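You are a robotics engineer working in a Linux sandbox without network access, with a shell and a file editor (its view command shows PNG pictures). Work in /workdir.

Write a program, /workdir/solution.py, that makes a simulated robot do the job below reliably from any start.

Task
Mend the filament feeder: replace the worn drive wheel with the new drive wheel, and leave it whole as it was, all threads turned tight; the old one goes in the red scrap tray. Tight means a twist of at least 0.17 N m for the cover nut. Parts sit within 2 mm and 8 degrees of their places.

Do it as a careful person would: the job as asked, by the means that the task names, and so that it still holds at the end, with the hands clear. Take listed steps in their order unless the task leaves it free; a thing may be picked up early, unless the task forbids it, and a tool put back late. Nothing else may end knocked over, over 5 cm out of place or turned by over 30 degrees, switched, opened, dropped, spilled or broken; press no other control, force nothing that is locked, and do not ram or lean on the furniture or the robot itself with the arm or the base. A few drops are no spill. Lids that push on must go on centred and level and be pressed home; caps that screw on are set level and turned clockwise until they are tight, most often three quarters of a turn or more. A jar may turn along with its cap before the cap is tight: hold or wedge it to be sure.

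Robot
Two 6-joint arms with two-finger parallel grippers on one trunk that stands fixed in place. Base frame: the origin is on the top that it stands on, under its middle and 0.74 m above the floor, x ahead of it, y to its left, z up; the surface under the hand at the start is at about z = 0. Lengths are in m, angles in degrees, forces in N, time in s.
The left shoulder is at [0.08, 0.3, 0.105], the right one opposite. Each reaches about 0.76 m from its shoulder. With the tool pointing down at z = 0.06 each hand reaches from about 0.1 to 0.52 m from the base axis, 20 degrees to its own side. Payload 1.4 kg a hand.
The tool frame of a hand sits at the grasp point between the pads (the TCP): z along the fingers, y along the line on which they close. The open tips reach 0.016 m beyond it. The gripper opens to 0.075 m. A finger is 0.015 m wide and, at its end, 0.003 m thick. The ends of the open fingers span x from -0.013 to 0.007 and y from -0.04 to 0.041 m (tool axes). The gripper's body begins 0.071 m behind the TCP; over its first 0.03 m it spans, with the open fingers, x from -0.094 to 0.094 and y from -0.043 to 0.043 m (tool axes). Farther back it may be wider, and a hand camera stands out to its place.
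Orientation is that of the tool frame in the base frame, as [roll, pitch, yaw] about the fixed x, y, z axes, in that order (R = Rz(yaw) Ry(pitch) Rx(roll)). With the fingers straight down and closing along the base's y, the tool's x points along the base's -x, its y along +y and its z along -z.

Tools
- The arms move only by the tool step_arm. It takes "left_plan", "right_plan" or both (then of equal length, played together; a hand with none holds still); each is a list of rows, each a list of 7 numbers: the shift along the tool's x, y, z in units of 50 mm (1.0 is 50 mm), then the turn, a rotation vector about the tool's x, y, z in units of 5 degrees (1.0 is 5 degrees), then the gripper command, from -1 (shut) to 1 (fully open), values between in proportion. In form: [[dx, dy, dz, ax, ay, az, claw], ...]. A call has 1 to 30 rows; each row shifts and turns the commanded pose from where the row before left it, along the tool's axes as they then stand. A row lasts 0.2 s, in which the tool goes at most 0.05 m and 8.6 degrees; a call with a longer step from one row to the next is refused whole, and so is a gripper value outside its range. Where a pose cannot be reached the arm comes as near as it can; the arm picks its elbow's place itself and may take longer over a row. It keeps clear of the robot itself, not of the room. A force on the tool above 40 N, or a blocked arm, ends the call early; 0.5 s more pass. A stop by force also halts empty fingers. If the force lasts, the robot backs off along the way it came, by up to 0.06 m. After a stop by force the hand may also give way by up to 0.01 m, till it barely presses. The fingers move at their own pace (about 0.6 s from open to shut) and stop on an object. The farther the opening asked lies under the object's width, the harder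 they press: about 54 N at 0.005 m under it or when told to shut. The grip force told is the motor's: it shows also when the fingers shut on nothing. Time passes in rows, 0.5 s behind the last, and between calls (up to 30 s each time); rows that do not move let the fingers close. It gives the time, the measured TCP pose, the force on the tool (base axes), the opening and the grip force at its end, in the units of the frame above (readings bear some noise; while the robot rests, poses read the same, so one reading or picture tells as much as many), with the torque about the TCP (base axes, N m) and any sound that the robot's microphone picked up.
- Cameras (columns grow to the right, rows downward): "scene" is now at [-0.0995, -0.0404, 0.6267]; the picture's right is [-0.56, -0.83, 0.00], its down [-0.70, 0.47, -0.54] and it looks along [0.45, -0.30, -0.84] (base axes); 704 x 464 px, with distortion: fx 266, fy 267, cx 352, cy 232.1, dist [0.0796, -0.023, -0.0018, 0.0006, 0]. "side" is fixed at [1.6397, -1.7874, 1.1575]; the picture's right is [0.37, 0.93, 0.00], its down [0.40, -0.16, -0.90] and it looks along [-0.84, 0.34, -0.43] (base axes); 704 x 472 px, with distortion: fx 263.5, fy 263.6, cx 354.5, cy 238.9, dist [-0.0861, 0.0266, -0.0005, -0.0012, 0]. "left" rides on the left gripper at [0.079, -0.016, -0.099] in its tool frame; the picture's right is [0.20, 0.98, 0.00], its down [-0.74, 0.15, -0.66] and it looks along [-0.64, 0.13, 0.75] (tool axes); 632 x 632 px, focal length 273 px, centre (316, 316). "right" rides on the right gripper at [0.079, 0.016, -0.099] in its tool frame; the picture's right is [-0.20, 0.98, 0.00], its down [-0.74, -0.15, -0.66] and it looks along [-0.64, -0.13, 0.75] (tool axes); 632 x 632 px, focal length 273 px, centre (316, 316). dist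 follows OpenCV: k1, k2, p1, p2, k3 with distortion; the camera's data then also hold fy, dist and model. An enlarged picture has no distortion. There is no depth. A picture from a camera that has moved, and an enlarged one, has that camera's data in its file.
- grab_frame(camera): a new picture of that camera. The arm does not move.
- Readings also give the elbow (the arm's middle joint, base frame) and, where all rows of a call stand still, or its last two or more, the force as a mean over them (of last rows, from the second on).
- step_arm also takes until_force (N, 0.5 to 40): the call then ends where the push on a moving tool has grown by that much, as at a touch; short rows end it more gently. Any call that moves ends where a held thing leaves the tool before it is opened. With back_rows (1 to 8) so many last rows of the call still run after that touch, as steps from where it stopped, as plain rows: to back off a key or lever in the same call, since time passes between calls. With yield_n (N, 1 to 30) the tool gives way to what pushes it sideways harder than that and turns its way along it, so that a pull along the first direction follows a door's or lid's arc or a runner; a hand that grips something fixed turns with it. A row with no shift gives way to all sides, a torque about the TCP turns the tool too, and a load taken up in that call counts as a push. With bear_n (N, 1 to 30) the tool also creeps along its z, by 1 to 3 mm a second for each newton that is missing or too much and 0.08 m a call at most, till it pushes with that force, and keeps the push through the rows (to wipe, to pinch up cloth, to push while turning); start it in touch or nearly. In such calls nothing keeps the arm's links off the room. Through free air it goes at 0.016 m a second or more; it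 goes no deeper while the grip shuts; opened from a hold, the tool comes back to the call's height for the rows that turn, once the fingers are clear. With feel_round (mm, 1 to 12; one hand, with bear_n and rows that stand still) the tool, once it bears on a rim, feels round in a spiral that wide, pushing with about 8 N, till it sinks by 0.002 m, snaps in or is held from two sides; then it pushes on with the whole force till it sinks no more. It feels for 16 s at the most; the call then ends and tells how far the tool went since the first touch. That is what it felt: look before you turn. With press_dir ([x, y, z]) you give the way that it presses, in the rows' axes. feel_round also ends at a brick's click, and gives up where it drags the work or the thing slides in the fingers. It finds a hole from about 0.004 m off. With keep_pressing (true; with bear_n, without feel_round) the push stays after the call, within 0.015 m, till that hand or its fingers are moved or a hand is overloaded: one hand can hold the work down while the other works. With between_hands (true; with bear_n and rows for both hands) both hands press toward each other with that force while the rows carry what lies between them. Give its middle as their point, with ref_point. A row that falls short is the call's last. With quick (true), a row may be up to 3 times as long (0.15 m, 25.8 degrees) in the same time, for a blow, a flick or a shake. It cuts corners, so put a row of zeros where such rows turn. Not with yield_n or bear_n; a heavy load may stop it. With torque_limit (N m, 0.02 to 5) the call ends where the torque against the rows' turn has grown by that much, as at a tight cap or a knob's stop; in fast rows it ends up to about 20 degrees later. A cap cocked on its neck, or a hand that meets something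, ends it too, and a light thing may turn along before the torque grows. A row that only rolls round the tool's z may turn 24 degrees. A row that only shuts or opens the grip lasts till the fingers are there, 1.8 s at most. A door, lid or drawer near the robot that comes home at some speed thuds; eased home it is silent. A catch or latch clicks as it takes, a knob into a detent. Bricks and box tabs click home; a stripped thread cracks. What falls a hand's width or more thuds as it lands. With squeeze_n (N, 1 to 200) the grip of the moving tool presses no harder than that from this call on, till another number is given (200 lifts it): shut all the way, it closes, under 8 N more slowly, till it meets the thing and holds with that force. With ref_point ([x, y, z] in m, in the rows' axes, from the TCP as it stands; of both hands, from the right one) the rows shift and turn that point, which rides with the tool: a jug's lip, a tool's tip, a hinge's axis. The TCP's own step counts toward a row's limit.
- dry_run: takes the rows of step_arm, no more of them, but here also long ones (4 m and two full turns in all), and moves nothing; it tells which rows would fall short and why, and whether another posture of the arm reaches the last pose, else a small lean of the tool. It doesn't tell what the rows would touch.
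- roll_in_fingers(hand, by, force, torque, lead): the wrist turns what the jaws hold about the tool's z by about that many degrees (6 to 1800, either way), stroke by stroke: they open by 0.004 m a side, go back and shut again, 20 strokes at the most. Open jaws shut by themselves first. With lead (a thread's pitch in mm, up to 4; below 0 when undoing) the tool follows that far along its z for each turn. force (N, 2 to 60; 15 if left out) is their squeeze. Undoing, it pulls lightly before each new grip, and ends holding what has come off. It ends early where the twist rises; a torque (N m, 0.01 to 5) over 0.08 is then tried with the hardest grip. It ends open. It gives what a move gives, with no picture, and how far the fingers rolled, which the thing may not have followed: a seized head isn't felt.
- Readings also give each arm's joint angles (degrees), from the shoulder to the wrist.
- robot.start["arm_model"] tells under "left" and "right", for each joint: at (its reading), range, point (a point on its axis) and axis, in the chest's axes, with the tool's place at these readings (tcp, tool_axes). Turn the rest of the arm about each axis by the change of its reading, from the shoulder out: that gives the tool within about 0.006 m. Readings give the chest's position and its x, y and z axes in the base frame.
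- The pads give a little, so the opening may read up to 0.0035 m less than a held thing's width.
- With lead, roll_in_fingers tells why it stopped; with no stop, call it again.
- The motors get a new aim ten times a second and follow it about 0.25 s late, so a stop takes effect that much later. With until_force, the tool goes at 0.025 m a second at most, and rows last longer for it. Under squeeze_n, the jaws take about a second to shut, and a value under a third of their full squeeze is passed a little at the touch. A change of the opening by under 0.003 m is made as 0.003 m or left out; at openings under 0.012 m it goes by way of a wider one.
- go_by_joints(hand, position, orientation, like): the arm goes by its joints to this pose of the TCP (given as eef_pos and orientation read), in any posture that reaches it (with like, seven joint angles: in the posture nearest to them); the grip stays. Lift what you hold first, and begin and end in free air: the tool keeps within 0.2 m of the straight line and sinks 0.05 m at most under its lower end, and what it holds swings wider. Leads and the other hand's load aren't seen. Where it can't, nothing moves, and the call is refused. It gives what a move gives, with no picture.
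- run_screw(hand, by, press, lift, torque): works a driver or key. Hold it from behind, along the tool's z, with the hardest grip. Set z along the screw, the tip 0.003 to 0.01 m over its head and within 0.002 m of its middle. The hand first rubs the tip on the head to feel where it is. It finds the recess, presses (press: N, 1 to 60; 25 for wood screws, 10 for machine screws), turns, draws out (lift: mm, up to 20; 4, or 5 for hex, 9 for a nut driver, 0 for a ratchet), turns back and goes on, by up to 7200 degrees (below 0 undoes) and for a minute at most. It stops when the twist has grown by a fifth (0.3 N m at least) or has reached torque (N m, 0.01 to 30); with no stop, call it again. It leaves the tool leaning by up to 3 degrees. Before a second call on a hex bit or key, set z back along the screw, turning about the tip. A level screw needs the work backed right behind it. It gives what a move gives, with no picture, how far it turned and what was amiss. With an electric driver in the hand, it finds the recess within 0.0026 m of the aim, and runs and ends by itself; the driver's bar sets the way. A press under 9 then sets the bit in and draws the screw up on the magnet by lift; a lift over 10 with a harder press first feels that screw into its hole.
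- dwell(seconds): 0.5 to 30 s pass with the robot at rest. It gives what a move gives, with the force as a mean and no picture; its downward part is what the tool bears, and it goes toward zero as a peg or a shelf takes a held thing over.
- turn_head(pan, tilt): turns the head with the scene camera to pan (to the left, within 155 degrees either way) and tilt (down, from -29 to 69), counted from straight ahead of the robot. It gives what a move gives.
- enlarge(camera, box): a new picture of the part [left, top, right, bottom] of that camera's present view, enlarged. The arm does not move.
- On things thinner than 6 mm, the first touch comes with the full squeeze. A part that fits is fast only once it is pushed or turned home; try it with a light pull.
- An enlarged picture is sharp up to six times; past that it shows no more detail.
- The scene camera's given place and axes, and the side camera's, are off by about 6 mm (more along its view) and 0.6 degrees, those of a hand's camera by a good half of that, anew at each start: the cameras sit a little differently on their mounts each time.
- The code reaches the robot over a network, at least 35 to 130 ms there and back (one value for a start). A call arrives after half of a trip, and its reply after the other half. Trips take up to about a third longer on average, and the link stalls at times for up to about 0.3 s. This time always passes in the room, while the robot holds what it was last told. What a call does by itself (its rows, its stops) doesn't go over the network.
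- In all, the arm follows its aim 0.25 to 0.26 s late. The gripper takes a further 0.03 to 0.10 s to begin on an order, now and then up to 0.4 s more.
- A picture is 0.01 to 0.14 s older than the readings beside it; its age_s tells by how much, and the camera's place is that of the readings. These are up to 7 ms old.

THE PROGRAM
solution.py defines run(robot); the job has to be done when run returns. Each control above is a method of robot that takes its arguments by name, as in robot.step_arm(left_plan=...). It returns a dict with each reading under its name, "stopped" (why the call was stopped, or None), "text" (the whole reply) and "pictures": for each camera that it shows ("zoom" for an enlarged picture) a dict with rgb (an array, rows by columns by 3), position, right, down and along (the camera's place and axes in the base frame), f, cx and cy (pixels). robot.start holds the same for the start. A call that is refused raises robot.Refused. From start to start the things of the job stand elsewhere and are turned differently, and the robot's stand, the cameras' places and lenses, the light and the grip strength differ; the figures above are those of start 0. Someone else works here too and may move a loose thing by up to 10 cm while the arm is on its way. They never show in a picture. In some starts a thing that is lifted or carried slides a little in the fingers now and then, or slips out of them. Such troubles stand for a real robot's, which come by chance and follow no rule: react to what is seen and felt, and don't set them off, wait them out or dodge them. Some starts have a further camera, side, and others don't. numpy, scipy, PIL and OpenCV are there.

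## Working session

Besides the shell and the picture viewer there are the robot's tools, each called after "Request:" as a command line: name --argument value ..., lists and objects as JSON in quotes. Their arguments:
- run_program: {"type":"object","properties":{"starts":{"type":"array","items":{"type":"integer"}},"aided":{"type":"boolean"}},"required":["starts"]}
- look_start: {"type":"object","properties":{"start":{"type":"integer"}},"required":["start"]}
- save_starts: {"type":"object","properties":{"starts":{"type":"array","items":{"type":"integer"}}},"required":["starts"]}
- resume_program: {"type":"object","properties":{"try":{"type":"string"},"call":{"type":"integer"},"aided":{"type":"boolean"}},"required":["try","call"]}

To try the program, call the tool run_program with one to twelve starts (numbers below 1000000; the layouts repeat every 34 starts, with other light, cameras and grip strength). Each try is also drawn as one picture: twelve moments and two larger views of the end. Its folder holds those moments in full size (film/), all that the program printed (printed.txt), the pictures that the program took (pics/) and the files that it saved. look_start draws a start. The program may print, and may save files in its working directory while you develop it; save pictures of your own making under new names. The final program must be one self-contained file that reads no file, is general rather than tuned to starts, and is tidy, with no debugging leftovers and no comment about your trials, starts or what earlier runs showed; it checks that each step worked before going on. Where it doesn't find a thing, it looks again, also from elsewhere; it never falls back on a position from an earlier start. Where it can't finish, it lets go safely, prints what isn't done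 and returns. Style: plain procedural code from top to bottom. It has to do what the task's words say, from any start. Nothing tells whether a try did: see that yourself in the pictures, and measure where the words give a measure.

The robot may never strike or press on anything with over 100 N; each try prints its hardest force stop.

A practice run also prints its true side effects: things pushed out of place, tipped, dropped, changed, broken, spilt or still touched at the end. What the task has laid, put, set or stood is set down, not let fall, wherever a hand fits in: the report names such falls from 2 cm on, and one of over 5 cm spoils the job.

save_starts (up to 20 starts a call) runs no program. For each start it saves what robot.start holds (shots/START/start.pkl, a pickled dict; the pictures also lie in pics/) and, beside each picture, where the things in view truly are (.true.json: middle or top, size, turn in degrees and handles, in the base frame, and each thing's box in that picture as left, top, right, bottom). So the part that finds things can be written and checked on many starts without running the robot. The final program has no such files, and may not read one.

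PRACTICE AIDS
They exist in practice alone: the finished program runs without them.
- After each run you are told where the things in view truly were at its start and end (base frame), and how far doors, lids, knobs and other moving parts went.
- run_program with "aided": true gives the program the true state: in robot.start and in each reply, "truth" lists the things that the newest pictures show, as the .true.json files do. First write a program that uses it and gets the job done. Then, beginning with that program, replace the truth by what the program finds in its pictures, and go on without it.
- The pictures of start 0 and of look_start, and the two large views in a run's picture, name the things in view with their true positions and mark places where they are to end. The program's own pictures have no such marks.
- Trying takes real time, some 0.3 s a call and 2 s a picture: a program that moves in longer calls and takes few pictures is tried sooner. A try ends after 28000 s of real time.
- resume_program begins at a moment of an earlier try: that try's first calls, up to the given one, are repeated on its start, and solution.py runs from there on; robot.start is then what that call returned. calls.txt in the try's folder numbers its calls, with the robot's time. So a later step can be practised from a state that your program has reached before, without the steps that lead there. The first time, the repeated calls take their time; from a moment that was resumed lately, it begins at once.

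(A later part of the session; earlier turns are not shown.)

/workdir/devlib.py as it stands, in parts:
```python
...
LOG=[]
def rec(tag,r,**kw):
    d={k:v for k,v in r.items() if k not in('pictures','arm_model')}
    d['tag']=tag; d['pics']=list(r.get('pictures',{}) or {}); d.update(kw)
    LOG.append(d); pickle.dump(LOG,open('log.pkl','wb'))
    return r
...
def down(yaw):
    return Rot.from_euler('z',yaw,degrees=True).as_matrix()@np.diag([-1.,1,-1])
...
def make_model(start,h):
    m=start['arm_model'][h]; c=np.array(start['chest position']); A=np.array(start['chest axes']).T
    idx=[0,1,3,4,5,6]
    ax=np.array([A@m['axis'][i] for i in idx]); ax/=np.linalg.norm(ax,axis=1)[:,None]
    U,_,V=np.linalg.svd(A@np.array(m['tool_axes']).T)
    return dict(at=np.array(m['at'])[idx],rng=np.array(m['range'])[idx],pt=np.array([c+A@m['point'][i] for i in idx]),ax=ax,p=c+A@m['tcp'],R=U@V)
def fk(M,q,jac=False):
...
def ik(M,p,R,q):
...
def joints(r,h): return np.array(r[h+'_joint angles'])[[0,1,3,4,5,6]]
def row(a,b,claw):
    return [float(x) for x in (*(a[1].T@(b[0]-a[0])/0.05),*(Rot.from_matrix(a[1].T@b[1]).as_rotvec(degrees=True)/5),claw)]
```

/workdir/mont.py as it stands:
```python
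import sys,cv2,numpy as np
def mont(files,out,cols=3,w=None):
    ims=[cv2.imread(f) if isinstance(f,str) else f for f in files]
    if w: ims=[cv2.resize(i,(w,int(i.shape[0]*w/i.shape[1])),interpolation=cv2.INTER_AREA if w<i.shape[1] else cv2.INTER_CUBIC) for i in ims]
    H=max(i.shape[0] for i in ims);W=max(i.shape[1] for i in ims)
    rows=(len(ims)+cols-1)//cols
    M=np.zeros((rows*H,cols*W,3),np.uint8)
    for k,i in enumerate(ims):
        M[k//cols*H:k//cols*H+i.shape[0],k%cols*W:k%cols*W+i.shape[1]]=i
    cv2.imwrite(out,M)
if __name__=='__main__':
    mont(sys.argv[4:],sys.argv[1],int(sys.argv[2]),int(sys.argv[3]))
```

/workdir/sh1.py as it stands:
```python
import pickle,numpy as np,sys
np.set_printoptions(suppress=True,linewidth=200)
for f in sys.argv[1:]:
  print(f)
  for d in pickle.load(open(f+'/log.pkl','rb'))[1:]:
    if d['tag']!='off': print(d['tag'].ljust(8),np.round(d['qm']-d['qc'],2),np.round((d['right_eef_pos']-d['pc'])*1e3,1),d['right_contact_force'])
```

```bash
cd /workdir; python3 sh1.py runs/006*
```

```text
runs/006_start14
go       [ 0.28  1.12 -0.89  1.07  0.1   0.08] [-0.1  1.4 -2.1] [1.9, -0.7, -0.6]
hy3.0    [-0.31 -1.2   1.11 -0.63 -0.64 -0.53] [-2.4 -0.   1.7] [-1.6, 0.0, -0.7]
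hy0.0    [ 0.13  1.05 -0.53  0.69  0.98  0.62] [-0.3 -1.6 -3.3] [1.3, 0.0, 1.2]
hy-3.0   [ 0.23  1.1  -0.94  0.93  0.79  0.66] [ 0.3 -0.6 -1.8] [2.4, -0.3, 0.7]
hy0.0    [-0.45 -1.02  1.15 -0.63 -0.77 -0.55] [-2.4 -0.3  0.5] [-2.2, -0.7, -1.0]
hy0.3    [-0.45 -0.68  0.64 -0.25 -0.45 -0.65] [-2.1 -1.4  0.9] [-2.0, -0.4, -0.8]
hy0.6    [-0.58 -1.    0.99 -0.59 -0.77 -0.49] [-2.1 -1.1  1.1] [-2.0, 0.2, -2.1]
hy0.9    [-0.31 -0.72  0.77 -0.55 -0.54 -0.52] [-1.1 -0.4  0.5] [-2.9, -0.6, -1.2]
hy1.2    [-0.55 -1.03  1.09 -0.86 -0.82 -0.66] [-1.3 -1.1  0.8] [-2.5, 0.1, -1.0]
hy0.9    [-0.2  -0.75  0.83 -0.59 -0.51 -0.31] [-1.1  0.3  0.4] [-1.3, 0.6, -1.1]
hy0.6    [ 0.07 -0.44  0.52 -0.28 -0.21 -0.04] [-0.9  1.1  0.1] [-1.1, 0.8, -0.7]
hy0.3    [ 0.14 -0.12  0.16  0.06 -0.02  0.23] [-0.8  1.2  0. ] [0.6, 0.8, 0.1]
hy0.0    [ 0.38  0.1  -0.07  0.27  0.27  0.47] [-0.5  1.8 -0.2] [1.3, 0.8, 0.6]
hy-0.3   [ 0.21  0.37 -0.33  0.56  0.44  0.5 ] [-0.8  0.4 -0.5] [0.3, -0.4, 1.0]
hy-0.6   [ 0.31  0.69 -0.67  0.58  0.66  0.31] [ 0.5 -0.  -0.8] [1.5, 0.5, 1.0]
hy-0.9   [ 0.11  0.93 -0.56  0.54  0.53  0.41] [ 0.4 -0.7 -2.5] [1.6, -0.8, 0.7]
hy-1.2   [ 0.29  1.2  -0.67  0.78  0.7   0.49] [ 0.2 -0.1 -3.5] [1.2, -0.4, 0.5]
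hy-1.5   [ 0.21  1.13 -0.55  0.64  0.46  0.51] [ 0.3  0.2 -3.6] [1.9, 0.0, 1.5]
hy-1.8   [ 0.46  1.22 -0.66  0.67  0.7   0.47] [ 0.8  0.8 -3.7] [1.6, 0.2, 1.2]
di12,1   [-0.08  0.25  0.15 -0.1   0.19 -0.09] [-0.  -1.1 -2. ] [1.0, -0.8, 0.9]
di12,1   [-0.05  0.42  0.15  0.03  0.3  -0.05] [-0.4 -1.1 -2.9] [-0.1, 0.5, -0.4]
di12,1   [ 0.03 -0.06  0.38 -0.11  0.21  0.02] [-0.9 -0.3 -1.3] [-1.4, -0.3, -0.9]
di12,1   [-0.03  0.06  0.03  0.    0.1  -0.04] [-0.1 -0.5 -0.5] [-0.5, -0.4, -0.8]
di24,1   [ 0.02  0.04  0.45 -0.08  0.21  0.01] [-1.2 -0.3 -2.1] [0.4, -0.4, -0.1]
di24,1   [ 0.05  0.1   0.37 -0.07  0.23  0.14] [-0.9 -0.1 -2.1] [0.4, 0.8, -0.2]
di24,1   [0.09 0.44 0.06 0.   0.12 0.08] [ 0.3  0.2 -2.6] [0.9, 0.1, 0.3]
di24,1   [ 0.21  0.29  0.08 -0.07  0.15  0.3 ] [ 0.5  0.9 -1.9] [-0.1, 0.2, 0.5]
di12,2   [ 0.1   0.06  0.2  -0.16  0.04  0.19] [ 0.2  0.6 -1.2] [-0.6, -0.8, -0.2]
di12,2   [ 0.23  0.26  0.21 -0.17  0.22  0.12] [ 0.4  0.7 -2.3] [0.5, -0.3, 0.0]
di12,2   [ 0.2   0.16  0.54 -0.4   0.23  0.19] [ 0.1  0.6 -3.2] [0.1, -0.9, 0.1]
di12,2   [ 0.28  0.35  0.19 -0.24  0.26  0.37] [ 0.9  1.  -2.7] [0.8, -0.3, 1.1]
runs/006_start8
go       [ 0.28  1.16 -1.28  1.32  0.11  0.08] [ 0.2  1.3 -0.6] [2.3, -0.8, 0.6]
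hy3.0    [-0.31 -0.69  0.72 -0.43 -0.67 -0.72] [-1.4 -0.2  0.6] [-3.0, -0.2, -2.1]
hy0.0    [ 0.09  1.27 -0.82  0.86  0.68  0.58] [ 0.3 -1.1 -3.2] [2.3, -0.1, 2.4]
hy-3.0   [ 0.15  1.04 -0.86  0.9   0.82  0.78] [ 0.  -1.  -1.9] [2.8, 0.0, 1.1]
hy0.0    [-0.45 -0.94  1.08 -0.73 -0.68 -0.65] [-1.7 -0.8  0.4] [-1.8, -0.2, -2.5]
hy0.3    [-0.43 -0.62  0.46 -0.14 -0.59 -0.34] [-1.7 -0.7  1.4] [-1.6, 0.2, -2.2]
hy0.6    [-0.47 -0.87  0.72 -0.35 -0.78 -0.58] [-2.  -0.5  1.6] [-2.5, -0.2, -1.7]
hy0.9    [-0.37 -0.59  0.48 -0.19 -0.39 -0.18] [-1.6 -0.9  1.1] [-2.0, -0.3, -0.3]
hy1.2    [-0.43 -0.74  0.6  -0.35 -0.47 -0.35] [-1.5 -1.1  1.4] [-2.8, -0.2, -1.7]
hy0.9    [-0.15 -0.46  0.33 -0.06 -0.17 -0.06] [-1.4 -0.2  1.1] [-1.8, 0.0, 0.2]
hy0.6    [-0.01 -0.19  0.06  0.23  0.02  0.18] [-1.4  0.3  0.8] [-1.5, -0.2, 0.4]
hy0.3    [ 0.17  0.16 -0.33  0.57  0.32  0.46] [-1.   0.6  0.6] [-0.3, 0.2, 0.0]
hy0.0    [ 0.44  0.37 -0.53  0.77  0.47  0.43] [-0.8  1.6  0.4] [0.5, 0.6, 0.4]
hy-0.3   [ 0.39  0.65 -0.64  0.59  0.54  0.49] [ 0.5  1.  -0.7] [1.1, 0.4, 0.6]
hy-0.6   [ 0.59  0.98 -0.86  0.88  0.82  0.68] [ 0.4  1.4 -1.5] [2.3, -0.4, 2.1]
hy-0.9   [ 0.48  1.02 -0.58  0.57  0.64  0.38] [ 0.8  1.  -2.9] [2.6, -0.8, 1.1]
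hy-1.2   [ 0.44  0.93 -0.3   0.38  0.63  0.64] [ 0.5  1.1 -3.6] [2.7, 0.6, 0.3]
hy-1.5   [ 0.56  1.3  -0.69  0.7   0.9   0.76] [ 0.9  1.  -4. ] [0.9, 0.5, -0.1]
hy-1.8   [ 0.24  1.19 -0.73  0.77  0.39  0.35] [ 0.5  0.4 -3.2] [1.7, -0.6, 0.9]
di12,1   [ 0.07  0.27  0.23 -0.1   0.14  0.16] [-0.1  0.1 -2.4] [-0.3, 0.2, 0.4]
di12,1   [-0.11  0.42  0.07  0.11  0.01 -0.01] [-0.4 -0.6 -2.5] [-0.2, 0.8, 0.7]
di12,1   [ 0.1   0.26  0.41 -0.07  0.12  0.09] [-0.8  0.4 -3.1] [-0.2, 0.6, -1.6]
di12,1   [0.04 0.19 0.09 0.11 0.12 0.04] [-0.6  0.  -1.4] [0.9, -0.5, -0.1]
di24,1   [-0.07  0.33  0.31 -0.24  0.   -0.07] [ 0.2 -0.5 -3.1] [-0.4, 0.1, -0.5]
di24,1   [ 0.02  0.13  0.33 -0.07  0.03  0.11] [-0.7  0.2 -2.1] [-0.3, 0.3, 0.3]
di24,1   [ 0.    0.01  0.17  0.22  0.01 -0.  ] [-1.5  0.2 -0.7] [-0.3, 0.5, 0.4]
di24,1   [-0.12  0.25  0.05  0.   -0.09 -0.03] [-0.  -0.5 -1.5] [0.2, 1.3, -0.2]
di12,2   [ 0.04 -0.04  0.52 -0.19  0.05  0.23] [-1.   0.4 -2. ] [-0.3, 1.3, -0.8]
di12,2   [ 0.02 -0.02  0.12 -0.1   0.   -0.09] [-0.   0.  -0.4] [-0.6, 0.8, -0.5]
di12,2   [ 0.02  0.46  0.04  0.19 -0.   -0.09] [-0.5  0.1 -2.6] [0.7, -1.1, 0.1]
di12,2   [ 0.02 -0.03  0.21  0.02  0.03  0.11] [-0.8  0.2 -0.7] [-0.4, 0.5, -1.1]
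```

```bash
cd /workdir
cat >> devlib.py <<'E'
class Arm:
    def __init__(s,robot,h,start0=None):
        s.robot=robot;s.h=h;s.r=robot.start
        s.M=make_model(start0 or robot.start,h)
        s.q=s.qm();s.claw=1
    def qm(s): return ik(s.M,*pose(s.r,s.h),joints(s.r,s.h))
    def pose(s): return pose(s.r,s.h)
    def step(s,rows,tag='step',**kw):
        s.r=s.robot.step_arm(**{s.h+'_plan':rows},**kw)
        rec(tag,s.r,rows=rows,kw=kw,qc=s.q,qm=s.qm())
        if s.r['stopped']: print('stopped',tag,s.r['stopped'])
        return s.r
    def goq(s,qs,**kw):
        rows=[];a=fk(s.M,s.q)
        for x in qs:
            b=fk(s.M,x);rows.append(row(a,b,s.claw));a=b
        s.q=np.array(qs[-1])
        for i in range(0,len(rows),30): r=s.step(rows[i:i+30],**kw)
        return r
    def solve(s,p,R):
        q=ik(s.M,np.array(p),R,s.q)
        for _ in range(8):
            if q[3]<87.01: break
            a=fk(s.M,q,True)[2][3:,3]
            R=Rot.from_rotvec(a*(87-q[3])*0.8,degrees=True).as_matrix()@R
            q=ik(s.M,np.array(p),R,q)
        return q
    def go(s,p,R,step=0.02,**kw):
        p0,R0=fk(s.M,s.q);q=s.solve(p,R);p,R=fk(s.M,q)
        n=int(max(1,np.ceil(np.linalg.norm(p-p0)/step),np.ceil((np.abs(q-s.q).max()+abs(q-s.q)[0])/7)))
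        qs=[]
        for k in range(1,n+1):
            x=s.q+(q-s.q)*k/n
            qs.append(ik(s.M,p0+(p-p0)*k/n,fk(s.M,x)[1],x))
        return s.goq(qs+[q],**kw)
    def pic(s,tag='pic',box=None):
        r=s.robot.grab_frame(camera=s.h) if box is None else s.robot.enlarge(camera=s.h,box=[int(b) for b in box])
        p=list(r['pictures'].values())[0]
        n=len(LOG); cv2.imwrite(f'p{n:03d}.png',p['rgb'][...,::-1])
        rec(tag,dict(s.r,**r),cam={k:v for k,v in p.items() if k!='rgb'},file=f'p{n:03d}.png',qc=s.q,qm=s.qm())
        return p
E
cat devlib.py > solution.py; cat >> solution.py <<'E'
def run(robot):
    r=rec('start',robot.start); h='right'
    A=Arm(robot,h)
    T={t['name']:t for t in r['truth']}
    c=np.array(T['feed knob']['centre'])
    az=np.degrees(np.arctan2(c[1]+.3,c[0]-.06))
    A.go([.38,-.29,.145],down(0))
    for yaw in (0,-50,-100,50,100):
        A.go([c[0],c[1],.145],down(az+yaw))
        A.pic(); A.pic(box=[146,60,486,400])
    for cl in (0.5,0,-0.5,-1):
        A.claw=cl; A.goq([A.q]*4); print(A.r['right_grip_width'])
        A.pic(box=[196,160,436,400])
E
```

```text
(no output)
```

Request:
run_program --starts '[8]' --aided true

```text
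start 8: the program ran to its end; ended at 25 s after 24 calls; force stops 0; side effects: none; picture: runs/007_start8/film.png
truly, at the start (base frame, m): new drive wheel middle [0.178, -0.183, 0.009], turned 110.0 degrees; feeder cover middle [0.296, -0.142, 0.074], turned -81.0 degrees; cover nut middle [0.289, -0.097, 0.085], turned -81.0 degrees; cover nut middle [0.303, -0.188, 0.085], turned -81.0 degrees; feed knob middle [0.296, -0.142, 0.089], turned -81.0 degrees; worn drive wheel middle [0.296, -0.142, 0.051], turned -81.0 degrees; red scrap tray top [0.364, -0.352, 0.003], turned -87.0 degrees; red scrap tray middle [0.364, -0.352, 0.015], turned -87.0 degrees; masking tape middle [0.588, 0.429, 0.013], turned -81.0 degrees; leaflet middle [0.592, -0.117, 0.133], turned -79.0 degrees; notepad middle [0.713, -0.554, 0.004], turned 7.0 degrees
truly, at the end (base frame, m): new drive wheel middle [0.178, -0.183, 0.009], turned 110.0 degrees; feeder cover middle [0.296, -0.142, 0.074], turned -81.0 degrees; cover nut middle [0.289, -0.097, 0.085], turned -81.0 degrees; cover nut middle [0.303, -0.188, 0.085], turned -81.0 degrees; feed knob middle [0.296, -0.142, 0.089], turned -81.0 degrees; worn drive wheel middle [0.296, -0.142, 0.051], turned -81.0 degrees; red scrap tray top [0.364, -0.352, 0.003], turned -87.0 degrees; masking tape middle [0.588, 0.429, 0.013], turned -81.0 degrees; red scrap tray middle [0.364, -0.352, 0.015], turned -87.0 degrees; leaflet middle [0.592, -0.117, 0.133], turned -79.0 degrees
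0.056
0.038
0.019
0.0
```

```bash
cd /workdir; ls runs/007_start8; cd runs/007_start8; python3 ../../mont.py ../../v/a.png 3 632 $(ls p0*.png | sed -n '1,2p;4p;6p;8p;14p')
```

```text
calls.txt
film
film.png
log.pkl
p003.png
p004.png
p006.png
p007.png
p009.png
p010.png
p012.png
p013.png
p015.png
p016.png
p018.png
p020.png
p022.png
p024.png
pics
printed.txt
solution.py
```

View /workdir/v/a.png

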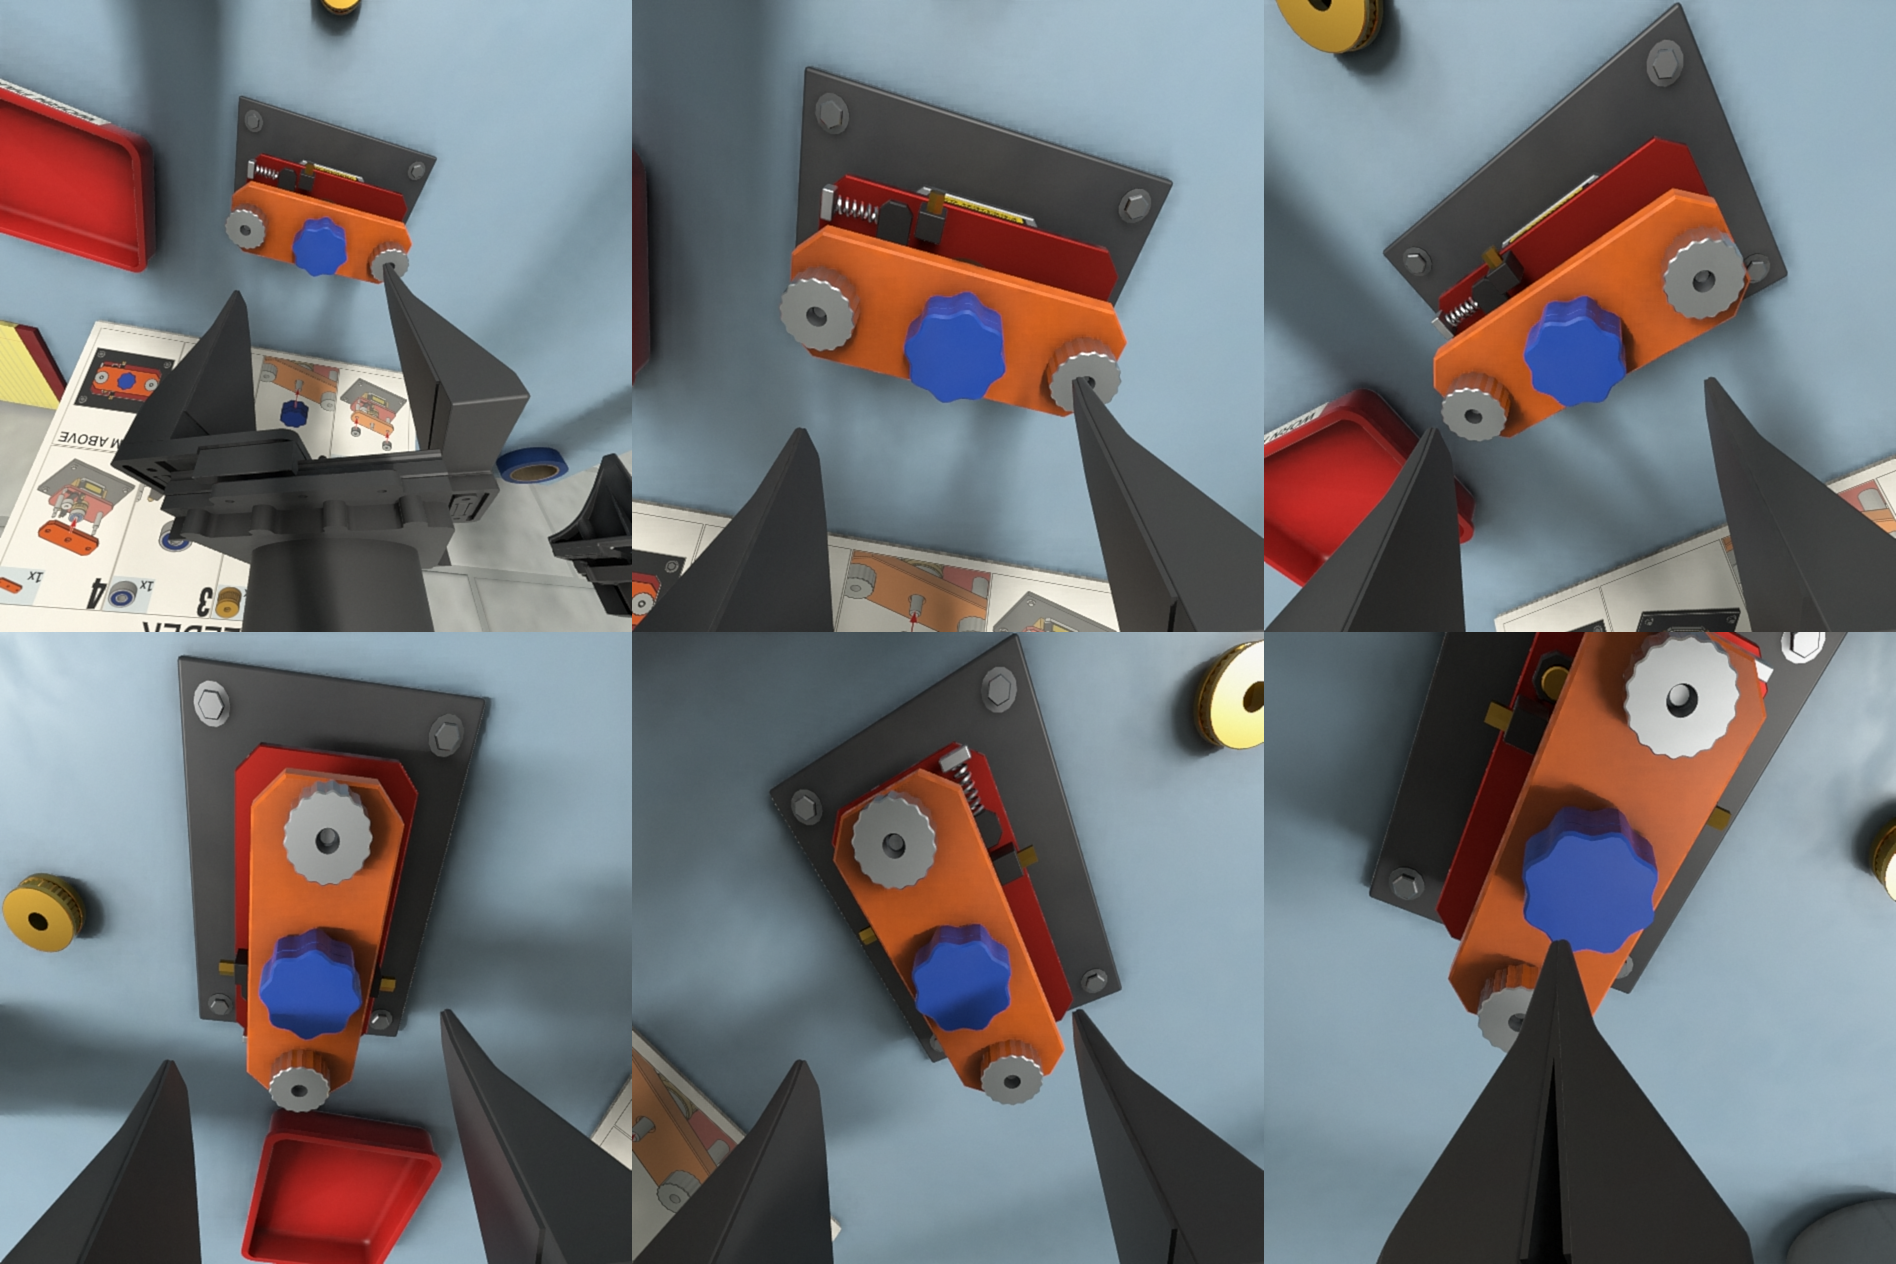

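```bash
cd /workdir; cat > ba1.py <<'E'
from devlib import *
from scipy.optimize import least_squares
np.set_printoptions(suppress=True,linewidth=200,precision=2)
L=pickle.load(open('runs/007_start8/log.pkl','rb'))
obs={4:dict(nA=(184,316),nB=(452,385),k=(323,355),cpm=(175,68),cmm=(540,182),bpm=(199,114),bmm=(504,207),r1=(473,248),r2=(485,278)),
7:dict(nA=(209,416),nB=(441,281),k=(310,360),cpm=(120,252),cmm=(414,3),cmp=(522,276),bpm=(151,263),bmm=(401,63),bmp=(493,267),r1=(391,137),r2=(427,148)),
10:dict(nB=(326,209),nA=(299,459),k=(310,363),cmm=(180,26),cmp=(489,67),cpp=(402,403),cpm=(199,389),bmm=(211,73),bmp=(446,104),bpp=(381,389),bpm=(219,373),r1=(236,139),r2=(261,112)),
13:dict(nA=(261,214),nB=(380,450),k=(330,361),cpp=(138,162),cpm=(385,0),cmm=(489,356),cmp=(301,428),bpp=(173,176),bpm=(367,59),bmm=(464,349))}
fixed=dict(nA=(46,0,91),nB=(-46,0,91),k=(0,0,97))
def pts(x):
    P=dict(fixed)
    for a,sx in (('p',1),('m',-1)):
        for b,sy in (('p',1),('m',-1)):
            P['c'+a+b]=(sx*x[0],sy*x[1],x[2]);P['b'+a+b]=(sx*x[3],sy*x[4],x[5])
    P['r1']=x[6:9];P['r2']=x[9:12]
    return P
Rf=Rot.from_euler('z',-81,degrees=True).as_matrix();tf=np.array([296,-142,0.])
def res(x):
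    P=pts(x);o=[]
    for i,(n,ob) in enumerate(obs.items()):
        c=L[n]['cam'];d=x[12+6*i:18+6*i]
        R=Rot.from_rotvec(d[3:],degrees=True).as_matrix()@np.c_[c['right'],c['down'],c['along']];t=c['position']*1e3+d[:3]
        for k,uv in ob.items():
            X=R.T@(Rf@P[k]+tf-t);o+=[c['f']*X[0]/X[2]+c['cx']-uv[0],c['f']*X[1]/X[2]+c['cy']-uv[1]]
    return o
s=least_squares(res,np.r_[75,50,5,65,40,8,-50,-30,40,-60,-20,40,np.zeros(24)])
print(s.x[:12]);print(s.x[12:].reshape(-1,6));print(np.std(s.fun))
for n in (3,4,24): print(L[n]['cam'],L[n]['right_eef_pos'],L[n]['right_orientation'])
E
python3 ba1.py
```

```text
[ 74.1   54.71   7.5   63.05  43.1   10.69 -49.53 -30.87  39.71 -58.15 -22.26  42.47]
[[-0.34  3.45  4.28 -2.69 -1.28  1.84]
 [-2.98  2.45  0.18 -2.45 -1.    2.46]
 [-2.26  5.3  -2.19 -2.72 -0.54  2.12]
 [-0.84  0.52  7.13 -1.73 -2.04  1.65]]
1.3223821936118096
{'position': array([ 0.22, -0.17,  0.24]), 'right': array([-0.36,  0.93,  0.01]), 'down': array([0.72, 0.27, 0.64]), 'along': array([ 0.6 ,  0.24, -0.77]), 'f': 273.1, 'cx': 316.0, 'cy': 316.0, 'age_s': 0.11} [0.2977, -0.1422, 0.1419] [179.4, -1.0, -147.1]
{'position': array([ 0.22, -0.17,  0.24]), 'right': array([-0.36,  0.93,  0.01]), 'down': array([0.72, 0.27, 0.64]), 'along': array([ 0.6 ,  0.24, -0.77]), 'f': 507.6, 'cx': 316.0, 'cy': 475.9, 'age_s': 0.107} [0.2977, -0.1422, 0.1419] [179.4, -1.0, -147.1]
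{'position': array([ 0.34, -0.21,  0.24]), 'right': array([-0.85, -0.52,  0.01]), 'down': array([-0.39,  0.64,  0.66]), 'along': array([-0.35,  0.56, -0.75]), 'f': 719.1, 'cx': 316.0, 'cy': 410.8, 'age_s': 0.092} [0.2979, -0.1415, 0.1439] [179.4, 0.4, -46.7]
```

```bash
cd /workdir; cat devlib.py > solution.py; cat >> solution.py <<'E'
def run(robot):
    r=rec('start',robot.start); h='right'
    A=Arm(robot,h)
    robot.turn_head(pan=0,tilt=45)
    p=robot.grab_frame(camera='scene')['pictures']['scene']
    P=p['position']+0.33*p['along']
    z=-p['right']; y=p['along']; x=np.cross(y,z)
    R=np.c_[x,y,z]
    q=ik(A.M,P,R,np.array([70,0,70,10,90,0.]));print(q)
    if abs(q[5])>115:
        R=np.c_[-x,-y,z];q=ik(A.M,P,R,np.array([70,0,70,10,90,0.]));print(q)
    q1=q.copy();q1[0]=A.q[0]
    def jm(q):
        n=int(np.abs(q-A.q).sum()/6)+1
        A.goq([A.q+(q-A.q)*k/n for k in range(1,n+1)]+[q])
    jm(q1);jm(q)
    def shot():
        r=robot.enlarge(camera='scene',box=[int(p['cx']-30),int(p['cy']-45),int(p['cx']+100),int(p['cy']+45)])
        z=r['pictures']['zoom'];n=len(LOG);cv2.imwrite(f'p{n:03d}.png',z['rgb'][...,::-1])
        rec('pic',dict(A.r),cam={k:v for k,v in z.items() if k!='rgb'})
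    A.claw=-1;A.goq([A.q]*4);shot()
    q=q.copy();q[5]-=90*np.sign(q[5]);jm(q);shot()
    A.claw=-0.2;A.goq([A.q]*4);shot()
    q=q.copy();q[5]-=40*np.sign(q[5]);A.claw=1;jm(q);shot()
E
```

```text
(no output)
```

Request:
run_program --starts '[27]'

```text
start 27: the program ran to its end; ended at 24 s after 13 calls; force stops 0; side effects: none; picture: runs/008_start27/film.png
truly, at the start (base frame, m): new drive wheel middle [0.217, -0.163, 0.009], turned 8.0 degrees; feeder cover middle [0.284, -0.137, 0.074], turned -77.0 degrees; cover nut middle [0.273, -0.092, 0.085], turned -77.0 degrees; cover nut middle [0.294, -0.181, 0.085], turned -77.0 degrees; feed knob middle [0.284, -0.137, 0.089], turned -77.0 degrees; worn drive wheel middle [0.284, -0.137, 0.051], turned -77.0 degrees; red scrap tray top [0.33, -0.285, 0.003], turned -171.0 degrees; red scrap tray middle [0.33, -0.285, 0.015], turned -171.0 degrees; masking tape middle [0.529, 0.456, 0.013], turned -77.0 degrees; leaflet middle [0.589, -0.032, 0.133], turned -78.0 degrees; notepad middle [0.733, -0.513, 0.004], turned 11.0 degrees
truly, at the end (base frame, m): new drive wheel middle [0.217, -0.163, 0.009], turned 8.0 degrees; feeder cover middle [0.284, -0.137, 0.074], turned -77.0 degrees; cover nut middle [0.273, -0.092, 0.085], turned -77.0 degrees; cover nut middle [0.294, -0.181, 0.085], turned -77.0 degrees; feed knob middle [0.284, -0.137, 0.089], turned -77.0 degrees; worn drive wheel middle [0.284, -0.137, 0.051], turned -77.0 degrees; red scrap tray top [0.33, -0.285, 0.003], turned -171.0 degrees; masking tape middle [0.529, 0.456, 0.013], turned -77.0 degrees; leaflet middle [0.589, -0.032, 0.133], turned -78.0 degrees
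[  63.14733165  -43.56317445  128.05862878    5.50222361   63.06954845
 -135.00659071]
[ 45.87368086 -30.6062664  108.63181163  11.97090336  45.79903929
  44.99424957]
```

```bash
cd /workdir; cd runs/008_start27; python3 - <<'E'
import sys;sys.path.insert(0,'/workdir')
from devlib import *
from mont import mont
L=pickle.load(open('log.pkl','rb'));ims=[]
for n,d in enumerate(L):
    if 'cam' in d:
        c=d['cam'];p,R=pose(d,'right');im=cv2.imread(f'p{n:03d}.png')
        def pr(X):
            D=p+R@np.array(X)/1e3-c['position'];return (int(c['cx']+c['f']*(D@c['right'])/(D@c['along'])),int(c['cy']+c['f']*(D@c['down'])/(D@c['along'])))
        for X,col in (([10,0,0],(0,0,255)),([0,10,0],(0,255,0)),([0,0,16],(255,0,0))): cv2.line(im,pr([0,0,0]),pr(X),col,1)
        print(n,'px/mm',c['f']/((p-c['position'])@c['along'])/1e3,d['right_grip_width'])
        ims.append(np.uint8(255*(im/255.)**0.6))
mont(ims,'/workdir/v/a.png',2)
E
```

```text
5 px/mm 5.431965256769367 0.0
7 px/mm 4.785453588820386 0.0
9 px/mm 4.783645901894296 0.03
11 px/mm 4.918354329733239 0.0749
```

View /workdir/v/a.png

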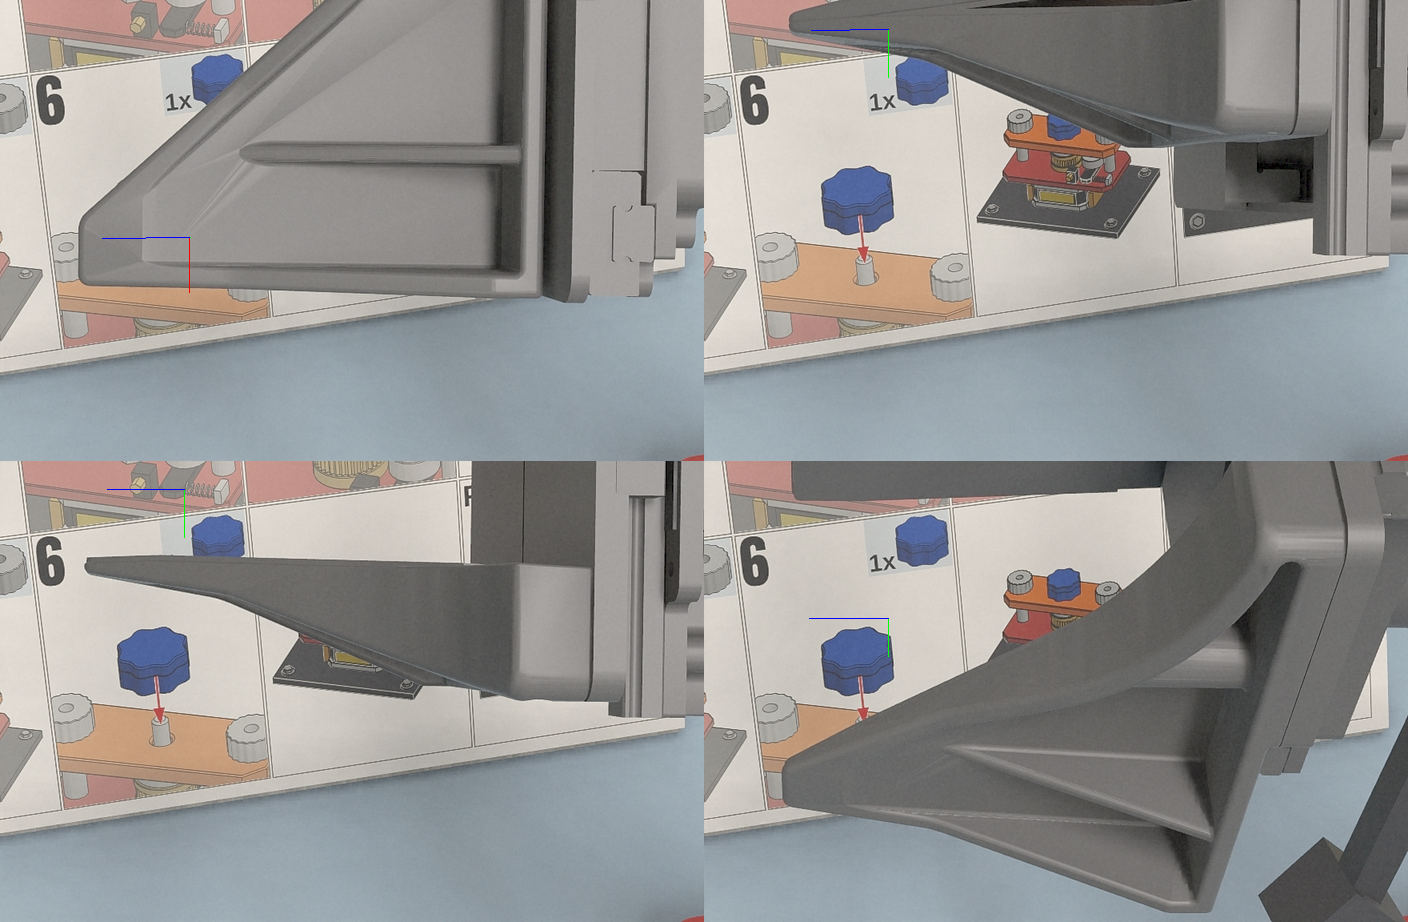

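```bash
cd /workdir
cat > vis.py <<'E'
import numpy as np, cv2
from scipy.spatial.transform import Rotation as Rot

def frame(R=None, t=(0, 0, 0)):
    T = np.eye(4)
    if R is not None:
        T[:3, :3] = R
    T[:3, 3] = t
    return T
def turn(v):
    return cv2.Rodrigues(np.radians(np.asarray(v, float)))[0]
def turn_of(R):
    return Rot.from_matrix(R[:3, :3]).as_rotvec(degrees=True)
def flat(x, y, z=0.0, yaw=0.0):
    return frame(turn([0, 0, yaw]), (x, y, z))
inv = np.linalg.inv
def carry(T, X):
    return np.asarray(X, float) @ T[:3, :3].T + T[:3, 3]
def camera_pose(p):
    U, _, V = np.linalg.svd(np.c_[p['right'], p['down'], p['along']])
    return frame(U @ V, np.asarray(p['position']) * 1000)
def pixels(p, X):
    z = np.maximum(X[..., 2], 5.0)
    return np.stack([p['f'] * X[..., 0] / z + p['cx'] - .5, p['f'] * X[..., 1] / z + p['cy'] - .5], -1)
def slab(hx, hy, cut, z0, z1, bevel=0.0, at=(0, 0)):
    out = []
    for b, z in ((bevel, z0), (0, z0 + bevel), (0, z1 - bevel), (bevel, z1)):
        for sx in (1, -1):
            for sy in (1, -1):
                out += [(at[0] + sx * (hx - b), at[1] + sy * (hy - cut - .41 * b), z), (at[0] + sx * (hx - cut - .41 * b), at[1] + sy * (hy - b), z)]
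    return np.array(out, float)
def drum(r, z0, z1, bevel=0.0, at=(0, 0), n=48):
    a = np.arange(n) * 2 * np.pi / n
    return np.vstack([np.c_[at[0] + (r - b) * np.cos(a), at[1] + (r - b) * np.sin(a), np.full(n, z)]
                      for b, z in ((bevel, z0), (0, z0 + bevel), (0, z1 - bevel), (bevel, z1))])
def ramp(x, a, b):
    return np.clip((x - a) / (b - a), 0, 1)
def likeness(rgb, colour):
    r, g, b = np.moveaxis(np.asarray(rgb, np.float32), -1, 0)
    top = np.maximum(np.maximum(r, g), b) + 6
    warm, hue = (r - b) / top, (g - b) / np.maximum(r - b, 1)
    if colour == 'orange':
        return ramp(warm, .25, .45) * ramp(hue, .13, .24) * ramp(hue, .62, .52)
    if colour == 'red':
        return ramp(warm, .2, .4) * ramp(hue, .24, .13)
    if colour == 'brass':
        return ramp(warm, .12, .35) * ramp(hue, .5, .6)
    if colour == 'blue':
        return ramp((b - g) / top, .2, .32)
    if colour == 'grey':
        return ramp(np.abs(warm), .3, .1)
    return np.full(r.shape, .6)
def outline(p, X, spacing=5.0):
    """Points along the outline of a convex body (camera axes), with outward normals in the picture."""
    uv = pixels(p, X)
    i = cv2.convexHull(uv.astype(np.float32), returnPoints=False)[:, 0]
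    j = np.roll(i, -1)
    side = uv[j] - uv[i]
    length = np.linalg.norm(side, axis=1) + 1e-9
    ends = np.cumsum(length)
    s = np.arange(spacing / 2, ends[-1], max(spacing, ends[-1] / 1500))
    k = np.searchsorted(ends, s)
    w = 1 - (ends[k] - s) / length[k]
    za, zb = np.maximum(X[i[k], 2], 5), np.maximum(X[j[k], 2], 5)
    w = (w * za / (w * za + (1 - w) * zb))[:, None]
    P = X[i[k]] * (1 - w) + X[j[k]] * w
    n = np.c_[side[k, 1], -side[k, 0]] / length[k, None]
    n *= np.sign(np.sum(n * (pixels(p, P) - uv[i].mean(0)), 1))[:, None]
    return P, n
def paint(mask, p, X, grow):
    hull = cv2.convexHull(np.clip(pixels(p, X), -2e4, 2e4).round().astype(np.int32))
    cv2.fillConvexPoly(mask, hull, 1)
    if grow: cv2.polylines(mask, [hull], True, 1, int(2 * grow + 1))
def visible(p, T, bodies, hidden, spacing=5.0):
    """Bodies come nearest first, as (corners, colour); those without a colour only hide others."""
    mask = hidden.copy()
    H, W = mask.shape
    out = []
    for b, (X, colour) in enumerate(bodies):
        X = carry(T, X)
        if colour:
            P, n = outline(p, X, spacing)
            uv = pixels(p, P).round().astype(int)
            ok = (uv.min(1) > 4) & (uv[:, 0] < W - 5) & (uv[:, 1] < H - 5) & (P[:, 2] > 20)
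            ok[ok] = mask[uv[ok, 1], uv[ok, 0]] == 0
            if ok.any():
                out.append((P[ok], n[ok], colour, b))
        paint(mask, p, X, 3)
    return out
def find_edges(p, P, n, colour, reach):
    d = np.arange(-reach - 4, reach + 5, dtype=np.float32)
    g = pixels(p, P)[:, None] + n[:, None] * d[None, :, None]
    along = np.c_[-n[:, 1], n[:, 0]][:, None]
    line = np.mean([cv2.remap(p['soft'], (g + k * along).astype(np.float32), None, cv2.INTER_LINEAR, borderMode=cv2.BORDER_REPLICATE)
                    for k in (-1.5, 0, 1.5)], 0)
    step = np.linalg.norm(line[:, 2:] - line[:, :-2], axis=2)
    a, b, c = step[:, 2:-4], step[:, 3:-3], step[:, 4:-2]
    like = likeness(line, colour)
    inside, outside = like[:, 1:-7], like[:, 7:-1]
    level = b / (np.linalg.norm(line[:, 4:-4], axis=2) + 40)
    score = level / (level + .1) * (.1 + inside) * (1.15 - outside) * ((b >= a) & (b > c)) * (b > 4)
    score = score * np.exp(-.5 * (d[4:-4] / (reach * .8)) ** 2)
    k = score.argmax(1)
    r = np.arange(len(k))
    a, b, c = a[r, k], b[r, k], c[r, k]
    return d[4:-4][k] + np.clip(.5 * (a - c) / np.minimum(a - 2 * b + c, -1e-6), -.5, .5), score[r, k]
def jacobian(p, P, n, centre):
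    z = P[:, 2]
    G = p['f'] / z[:, None] * np.c_[n, -(n[:, 0] * P[:, 0] + n[:, 1] * P[:, 1]) / z]
    return np.c_[G, np.radians(np.cross(P - centre, G))]
def fit(p, T0, bodies, hidden, centre, loose, reaches=(16, 8, 4, 3)):
    """Moves the pose T0 (thing in camera) till the outlines lie on edges. loose: spread of the guess in the thing's axes."""
    T = T0.copy()
    x = np.zeros(6)
    prior = np.diag(1 / np.asarray(loose, float) ** 2)
    B = np.kron(np.eye(2), T0[:3, :3])
    for reach in reaches:
        seen = visible(p, T, bodies, hidden)
        if not seen:
            return T0, dict(share=0, count=0)
        P, n = (np.vstack([s[k] for s in seen]) for k in (0, 1))
        off, score = np.hstack([find_edges(p, *s[:3], reach) for s in seen])
        J = jacobian(p, P, n, carry(T, centre)) @ B
        dx = np.zeros(6)
        for scale in np.geomspace(reach * .7, max(.7, reach * .15), 8):
            w = np.minimum(score, .5) / (1 + ((off - J @ dx) / scale) ** 2) ** 2 / (4 * max(scale, 1) ** 2)
            H = J.T @ (J * w[:, None]) + prior
            dx = np.linalg.solve(H, J.T @ (w * off) - prior @ x)
        x += dx
        T = T0 @ frame(t=centre + x[:3]) @ frame(turn(x[3:])) @ frame(t=-np.asarray(centre, float))
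    miss = off - J @ dx
    good = (np.abs(miss) < 1.5) & (score > .08)
    body = np.hstack([np.full(len(s[0]), s[3]) for s in seen])
    return T, dict(share=good.mean(), count=good.sum(), good=good, miss=miss, score=score, body=body, n=n, uv=pixels(p, P) + n * off[:, None], spread=np.sqrt(np.diag(inv(H))), x=x)
def fingers(width):
    out = []
    for s in (1, -1):
        rings = [[(x, s * (width / 2 + y), z) for x in (x0, x1) for y in (0, thick)]
                 for z, x0, x1, thick in ((16, -6, 6.5, 3), (-13, -34, 7, 8.5), (-66, -72, 8, 30))]
        out += [np.array(rings[0] + rings[1], float), np.array(rings[1] + rings[2], float)]
    out.append(np.array([(x, y, z) for x in (-75, 12) for y in (-55, 55) for z in (-64, -160)], float))
    return out
def soften(p):
    p['soft'] = cv2.GaussianBlur(p['rgb'].astype(np.float32), (0, 0), .8)
    return p
E
cat > dv.py <<'E'
from vis import *
import pickle
from mont import mont
np.set_printoptions(suppress=True,linewidth=200,precision=2)
def load(run):
    L=pickle.load(open(run+'/log.pkl','rb'));out=[]
    for n,d in enumerate(L):
        if 'cam' in d and 'file' in d:
            p=dict(d['cam']);p['rgb']=cv2.imread(run+'/'+d['file'])[...,::-1].copy();soften(p)
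            h=min(('left','right'),key=lambda h:np.linalg.norm(p['position']-d[h+'_eef_pos']))
            p['tool']=frame(Rot.from_euler('xyz',d[h+'_orientation'],degrees=True).as_matrix(),np.array(d[h+'_eef_pos'])*1e3)
            p['C']=camera_pose(p);p['w']=d[h+'_grip_width']*1e3;p['d']=d;p['n']=n;p['h']=h;p['tag']=d['tag']
            out.append(p)
    return L,out
def fmask(p,grow=3.5):
    m=np.zeros(p['rgb'].shape[:2],np.uint8)
    for X in fingers(p['w']): paint(m,p,carry(inv(p['C'])@p['tool'],X),grow*p['f']/130)
    return m
def draw(p,T,bodies,hid,info=None,im=None):
    if im is None:
        im=p['rgb'][...,::-1].copy()
        cs,_=cv2.findContours(hid,cv2.RETR_LIST,cv2.CHAIN_APPROX_NONE);cv2.drawContours(im,cs,-1,(255,0,255),1)
    for P,n,c,b in visible(p,T,bodies,hid):
        for u in pixels(p,P).round().astype(int): im[u[1],u[0]]=(0,255,0)
    if info is not None and 'uv' in info:
        for u,g in zip(info['uv'].round().astype(int),info['good']):
            if not g: cv2.circle(im,tuple(int(x) for x in u),1,(0,255,255),-1)
    return im
E
cat > t1.py <<'E'
from dv import *
L,ps=load('runs/007_start8')
F=flat(296,-142,0,-81)
bodies=[(drum(16,81,97),None),(drum(12,79,91,at=(46,0)),None),(drum(12,79,91,at=(-46,0)),None),(slab(58,22,8,70,79,1),'orange'),
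 (slab(24,10,0,40,55,at=(38,-25)),None),(slab(58,30,8,36,41,.6),'red'),(slab(24,24,0,7,36),None),(slab(74,55,.5,0,7,.6),'grey')]
ims=[]
import time
for p in ps:
    if p['f']<400: continue
    hid=fmask(p);t=time.time()
    T,info=fit(p,inv(p['C'])@F,bodies,hid,np.array([0,0,70.]),[10,10,10,5,5,5],(50,40,30,16,8,4,3,3))
    E=F@inv(T)@inv(p['C'])
    print(p['n'],info['share'].round(2),info['count'],turn_of(E),carry(E,p['tool'][:3,3])-p['tool'][:3,3],info['spread'],round(time.time()-t,2))
    ims.append(draw(p,T,bodies,hid,info))
mont(ims[:4],'v/a.png',2,800)
E
python3 t1.py
```

```text
4 0.85 245 [-2.4  -1.27  1.95] [ 1.23 -0.66  3.68] [0.39 0.23 0.68 0.19 0.37 0.14] 0.04
7 0.84 279 [-3.23 -1.18  2.33] [-0.14  2.43  2.75] [0.23 0.19 0.6  0.16 0.23 0.12] 0.04
10 0.77 347 [-3.2  -0.93  2.4 ] [1.09 2.05 1.11] [0.15 0.1  0.57 0.14 0.16 0.12] 0.04
13 0.81 320 [-0.72 -1.52  1.8 ] [ 1.66 -3.46  5.23] [0.23 0.13 0.62 0.16 0.23 0.12] 0.04
16 0.76 319 [-0.79 -1.52  1.76] [ 2.66 -4.1   4.9 ] [0.2  0.16 0.62 0.16 0.2  0.16] 0.04
18 0.79 301 [-2.07 -1.6   1.94] [ 2.69 -2.21  4.77] [0.2  0.1  0.38 0.11 0.22 0.14] 0.03
20 0.8 290 [-2.06 -1.61  1.93] [ 2.73 -2.2   4.76] [0.18 0.1  0.38 0.11 0.22 0.14] 0.03
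22 0.76 277 [-2.06 -1.62  1.93] [ 2.77 -1.97  4.6 ] [0.19 0.1  0.4  0.11 0.24 0.16] 0.03
24 0.78 289 [-2.05 -1.6   1.95] [ 2.78 -2.01  4.58] [0.19 0.1  0.37 0.11 0.24 0.15] 0.03
```

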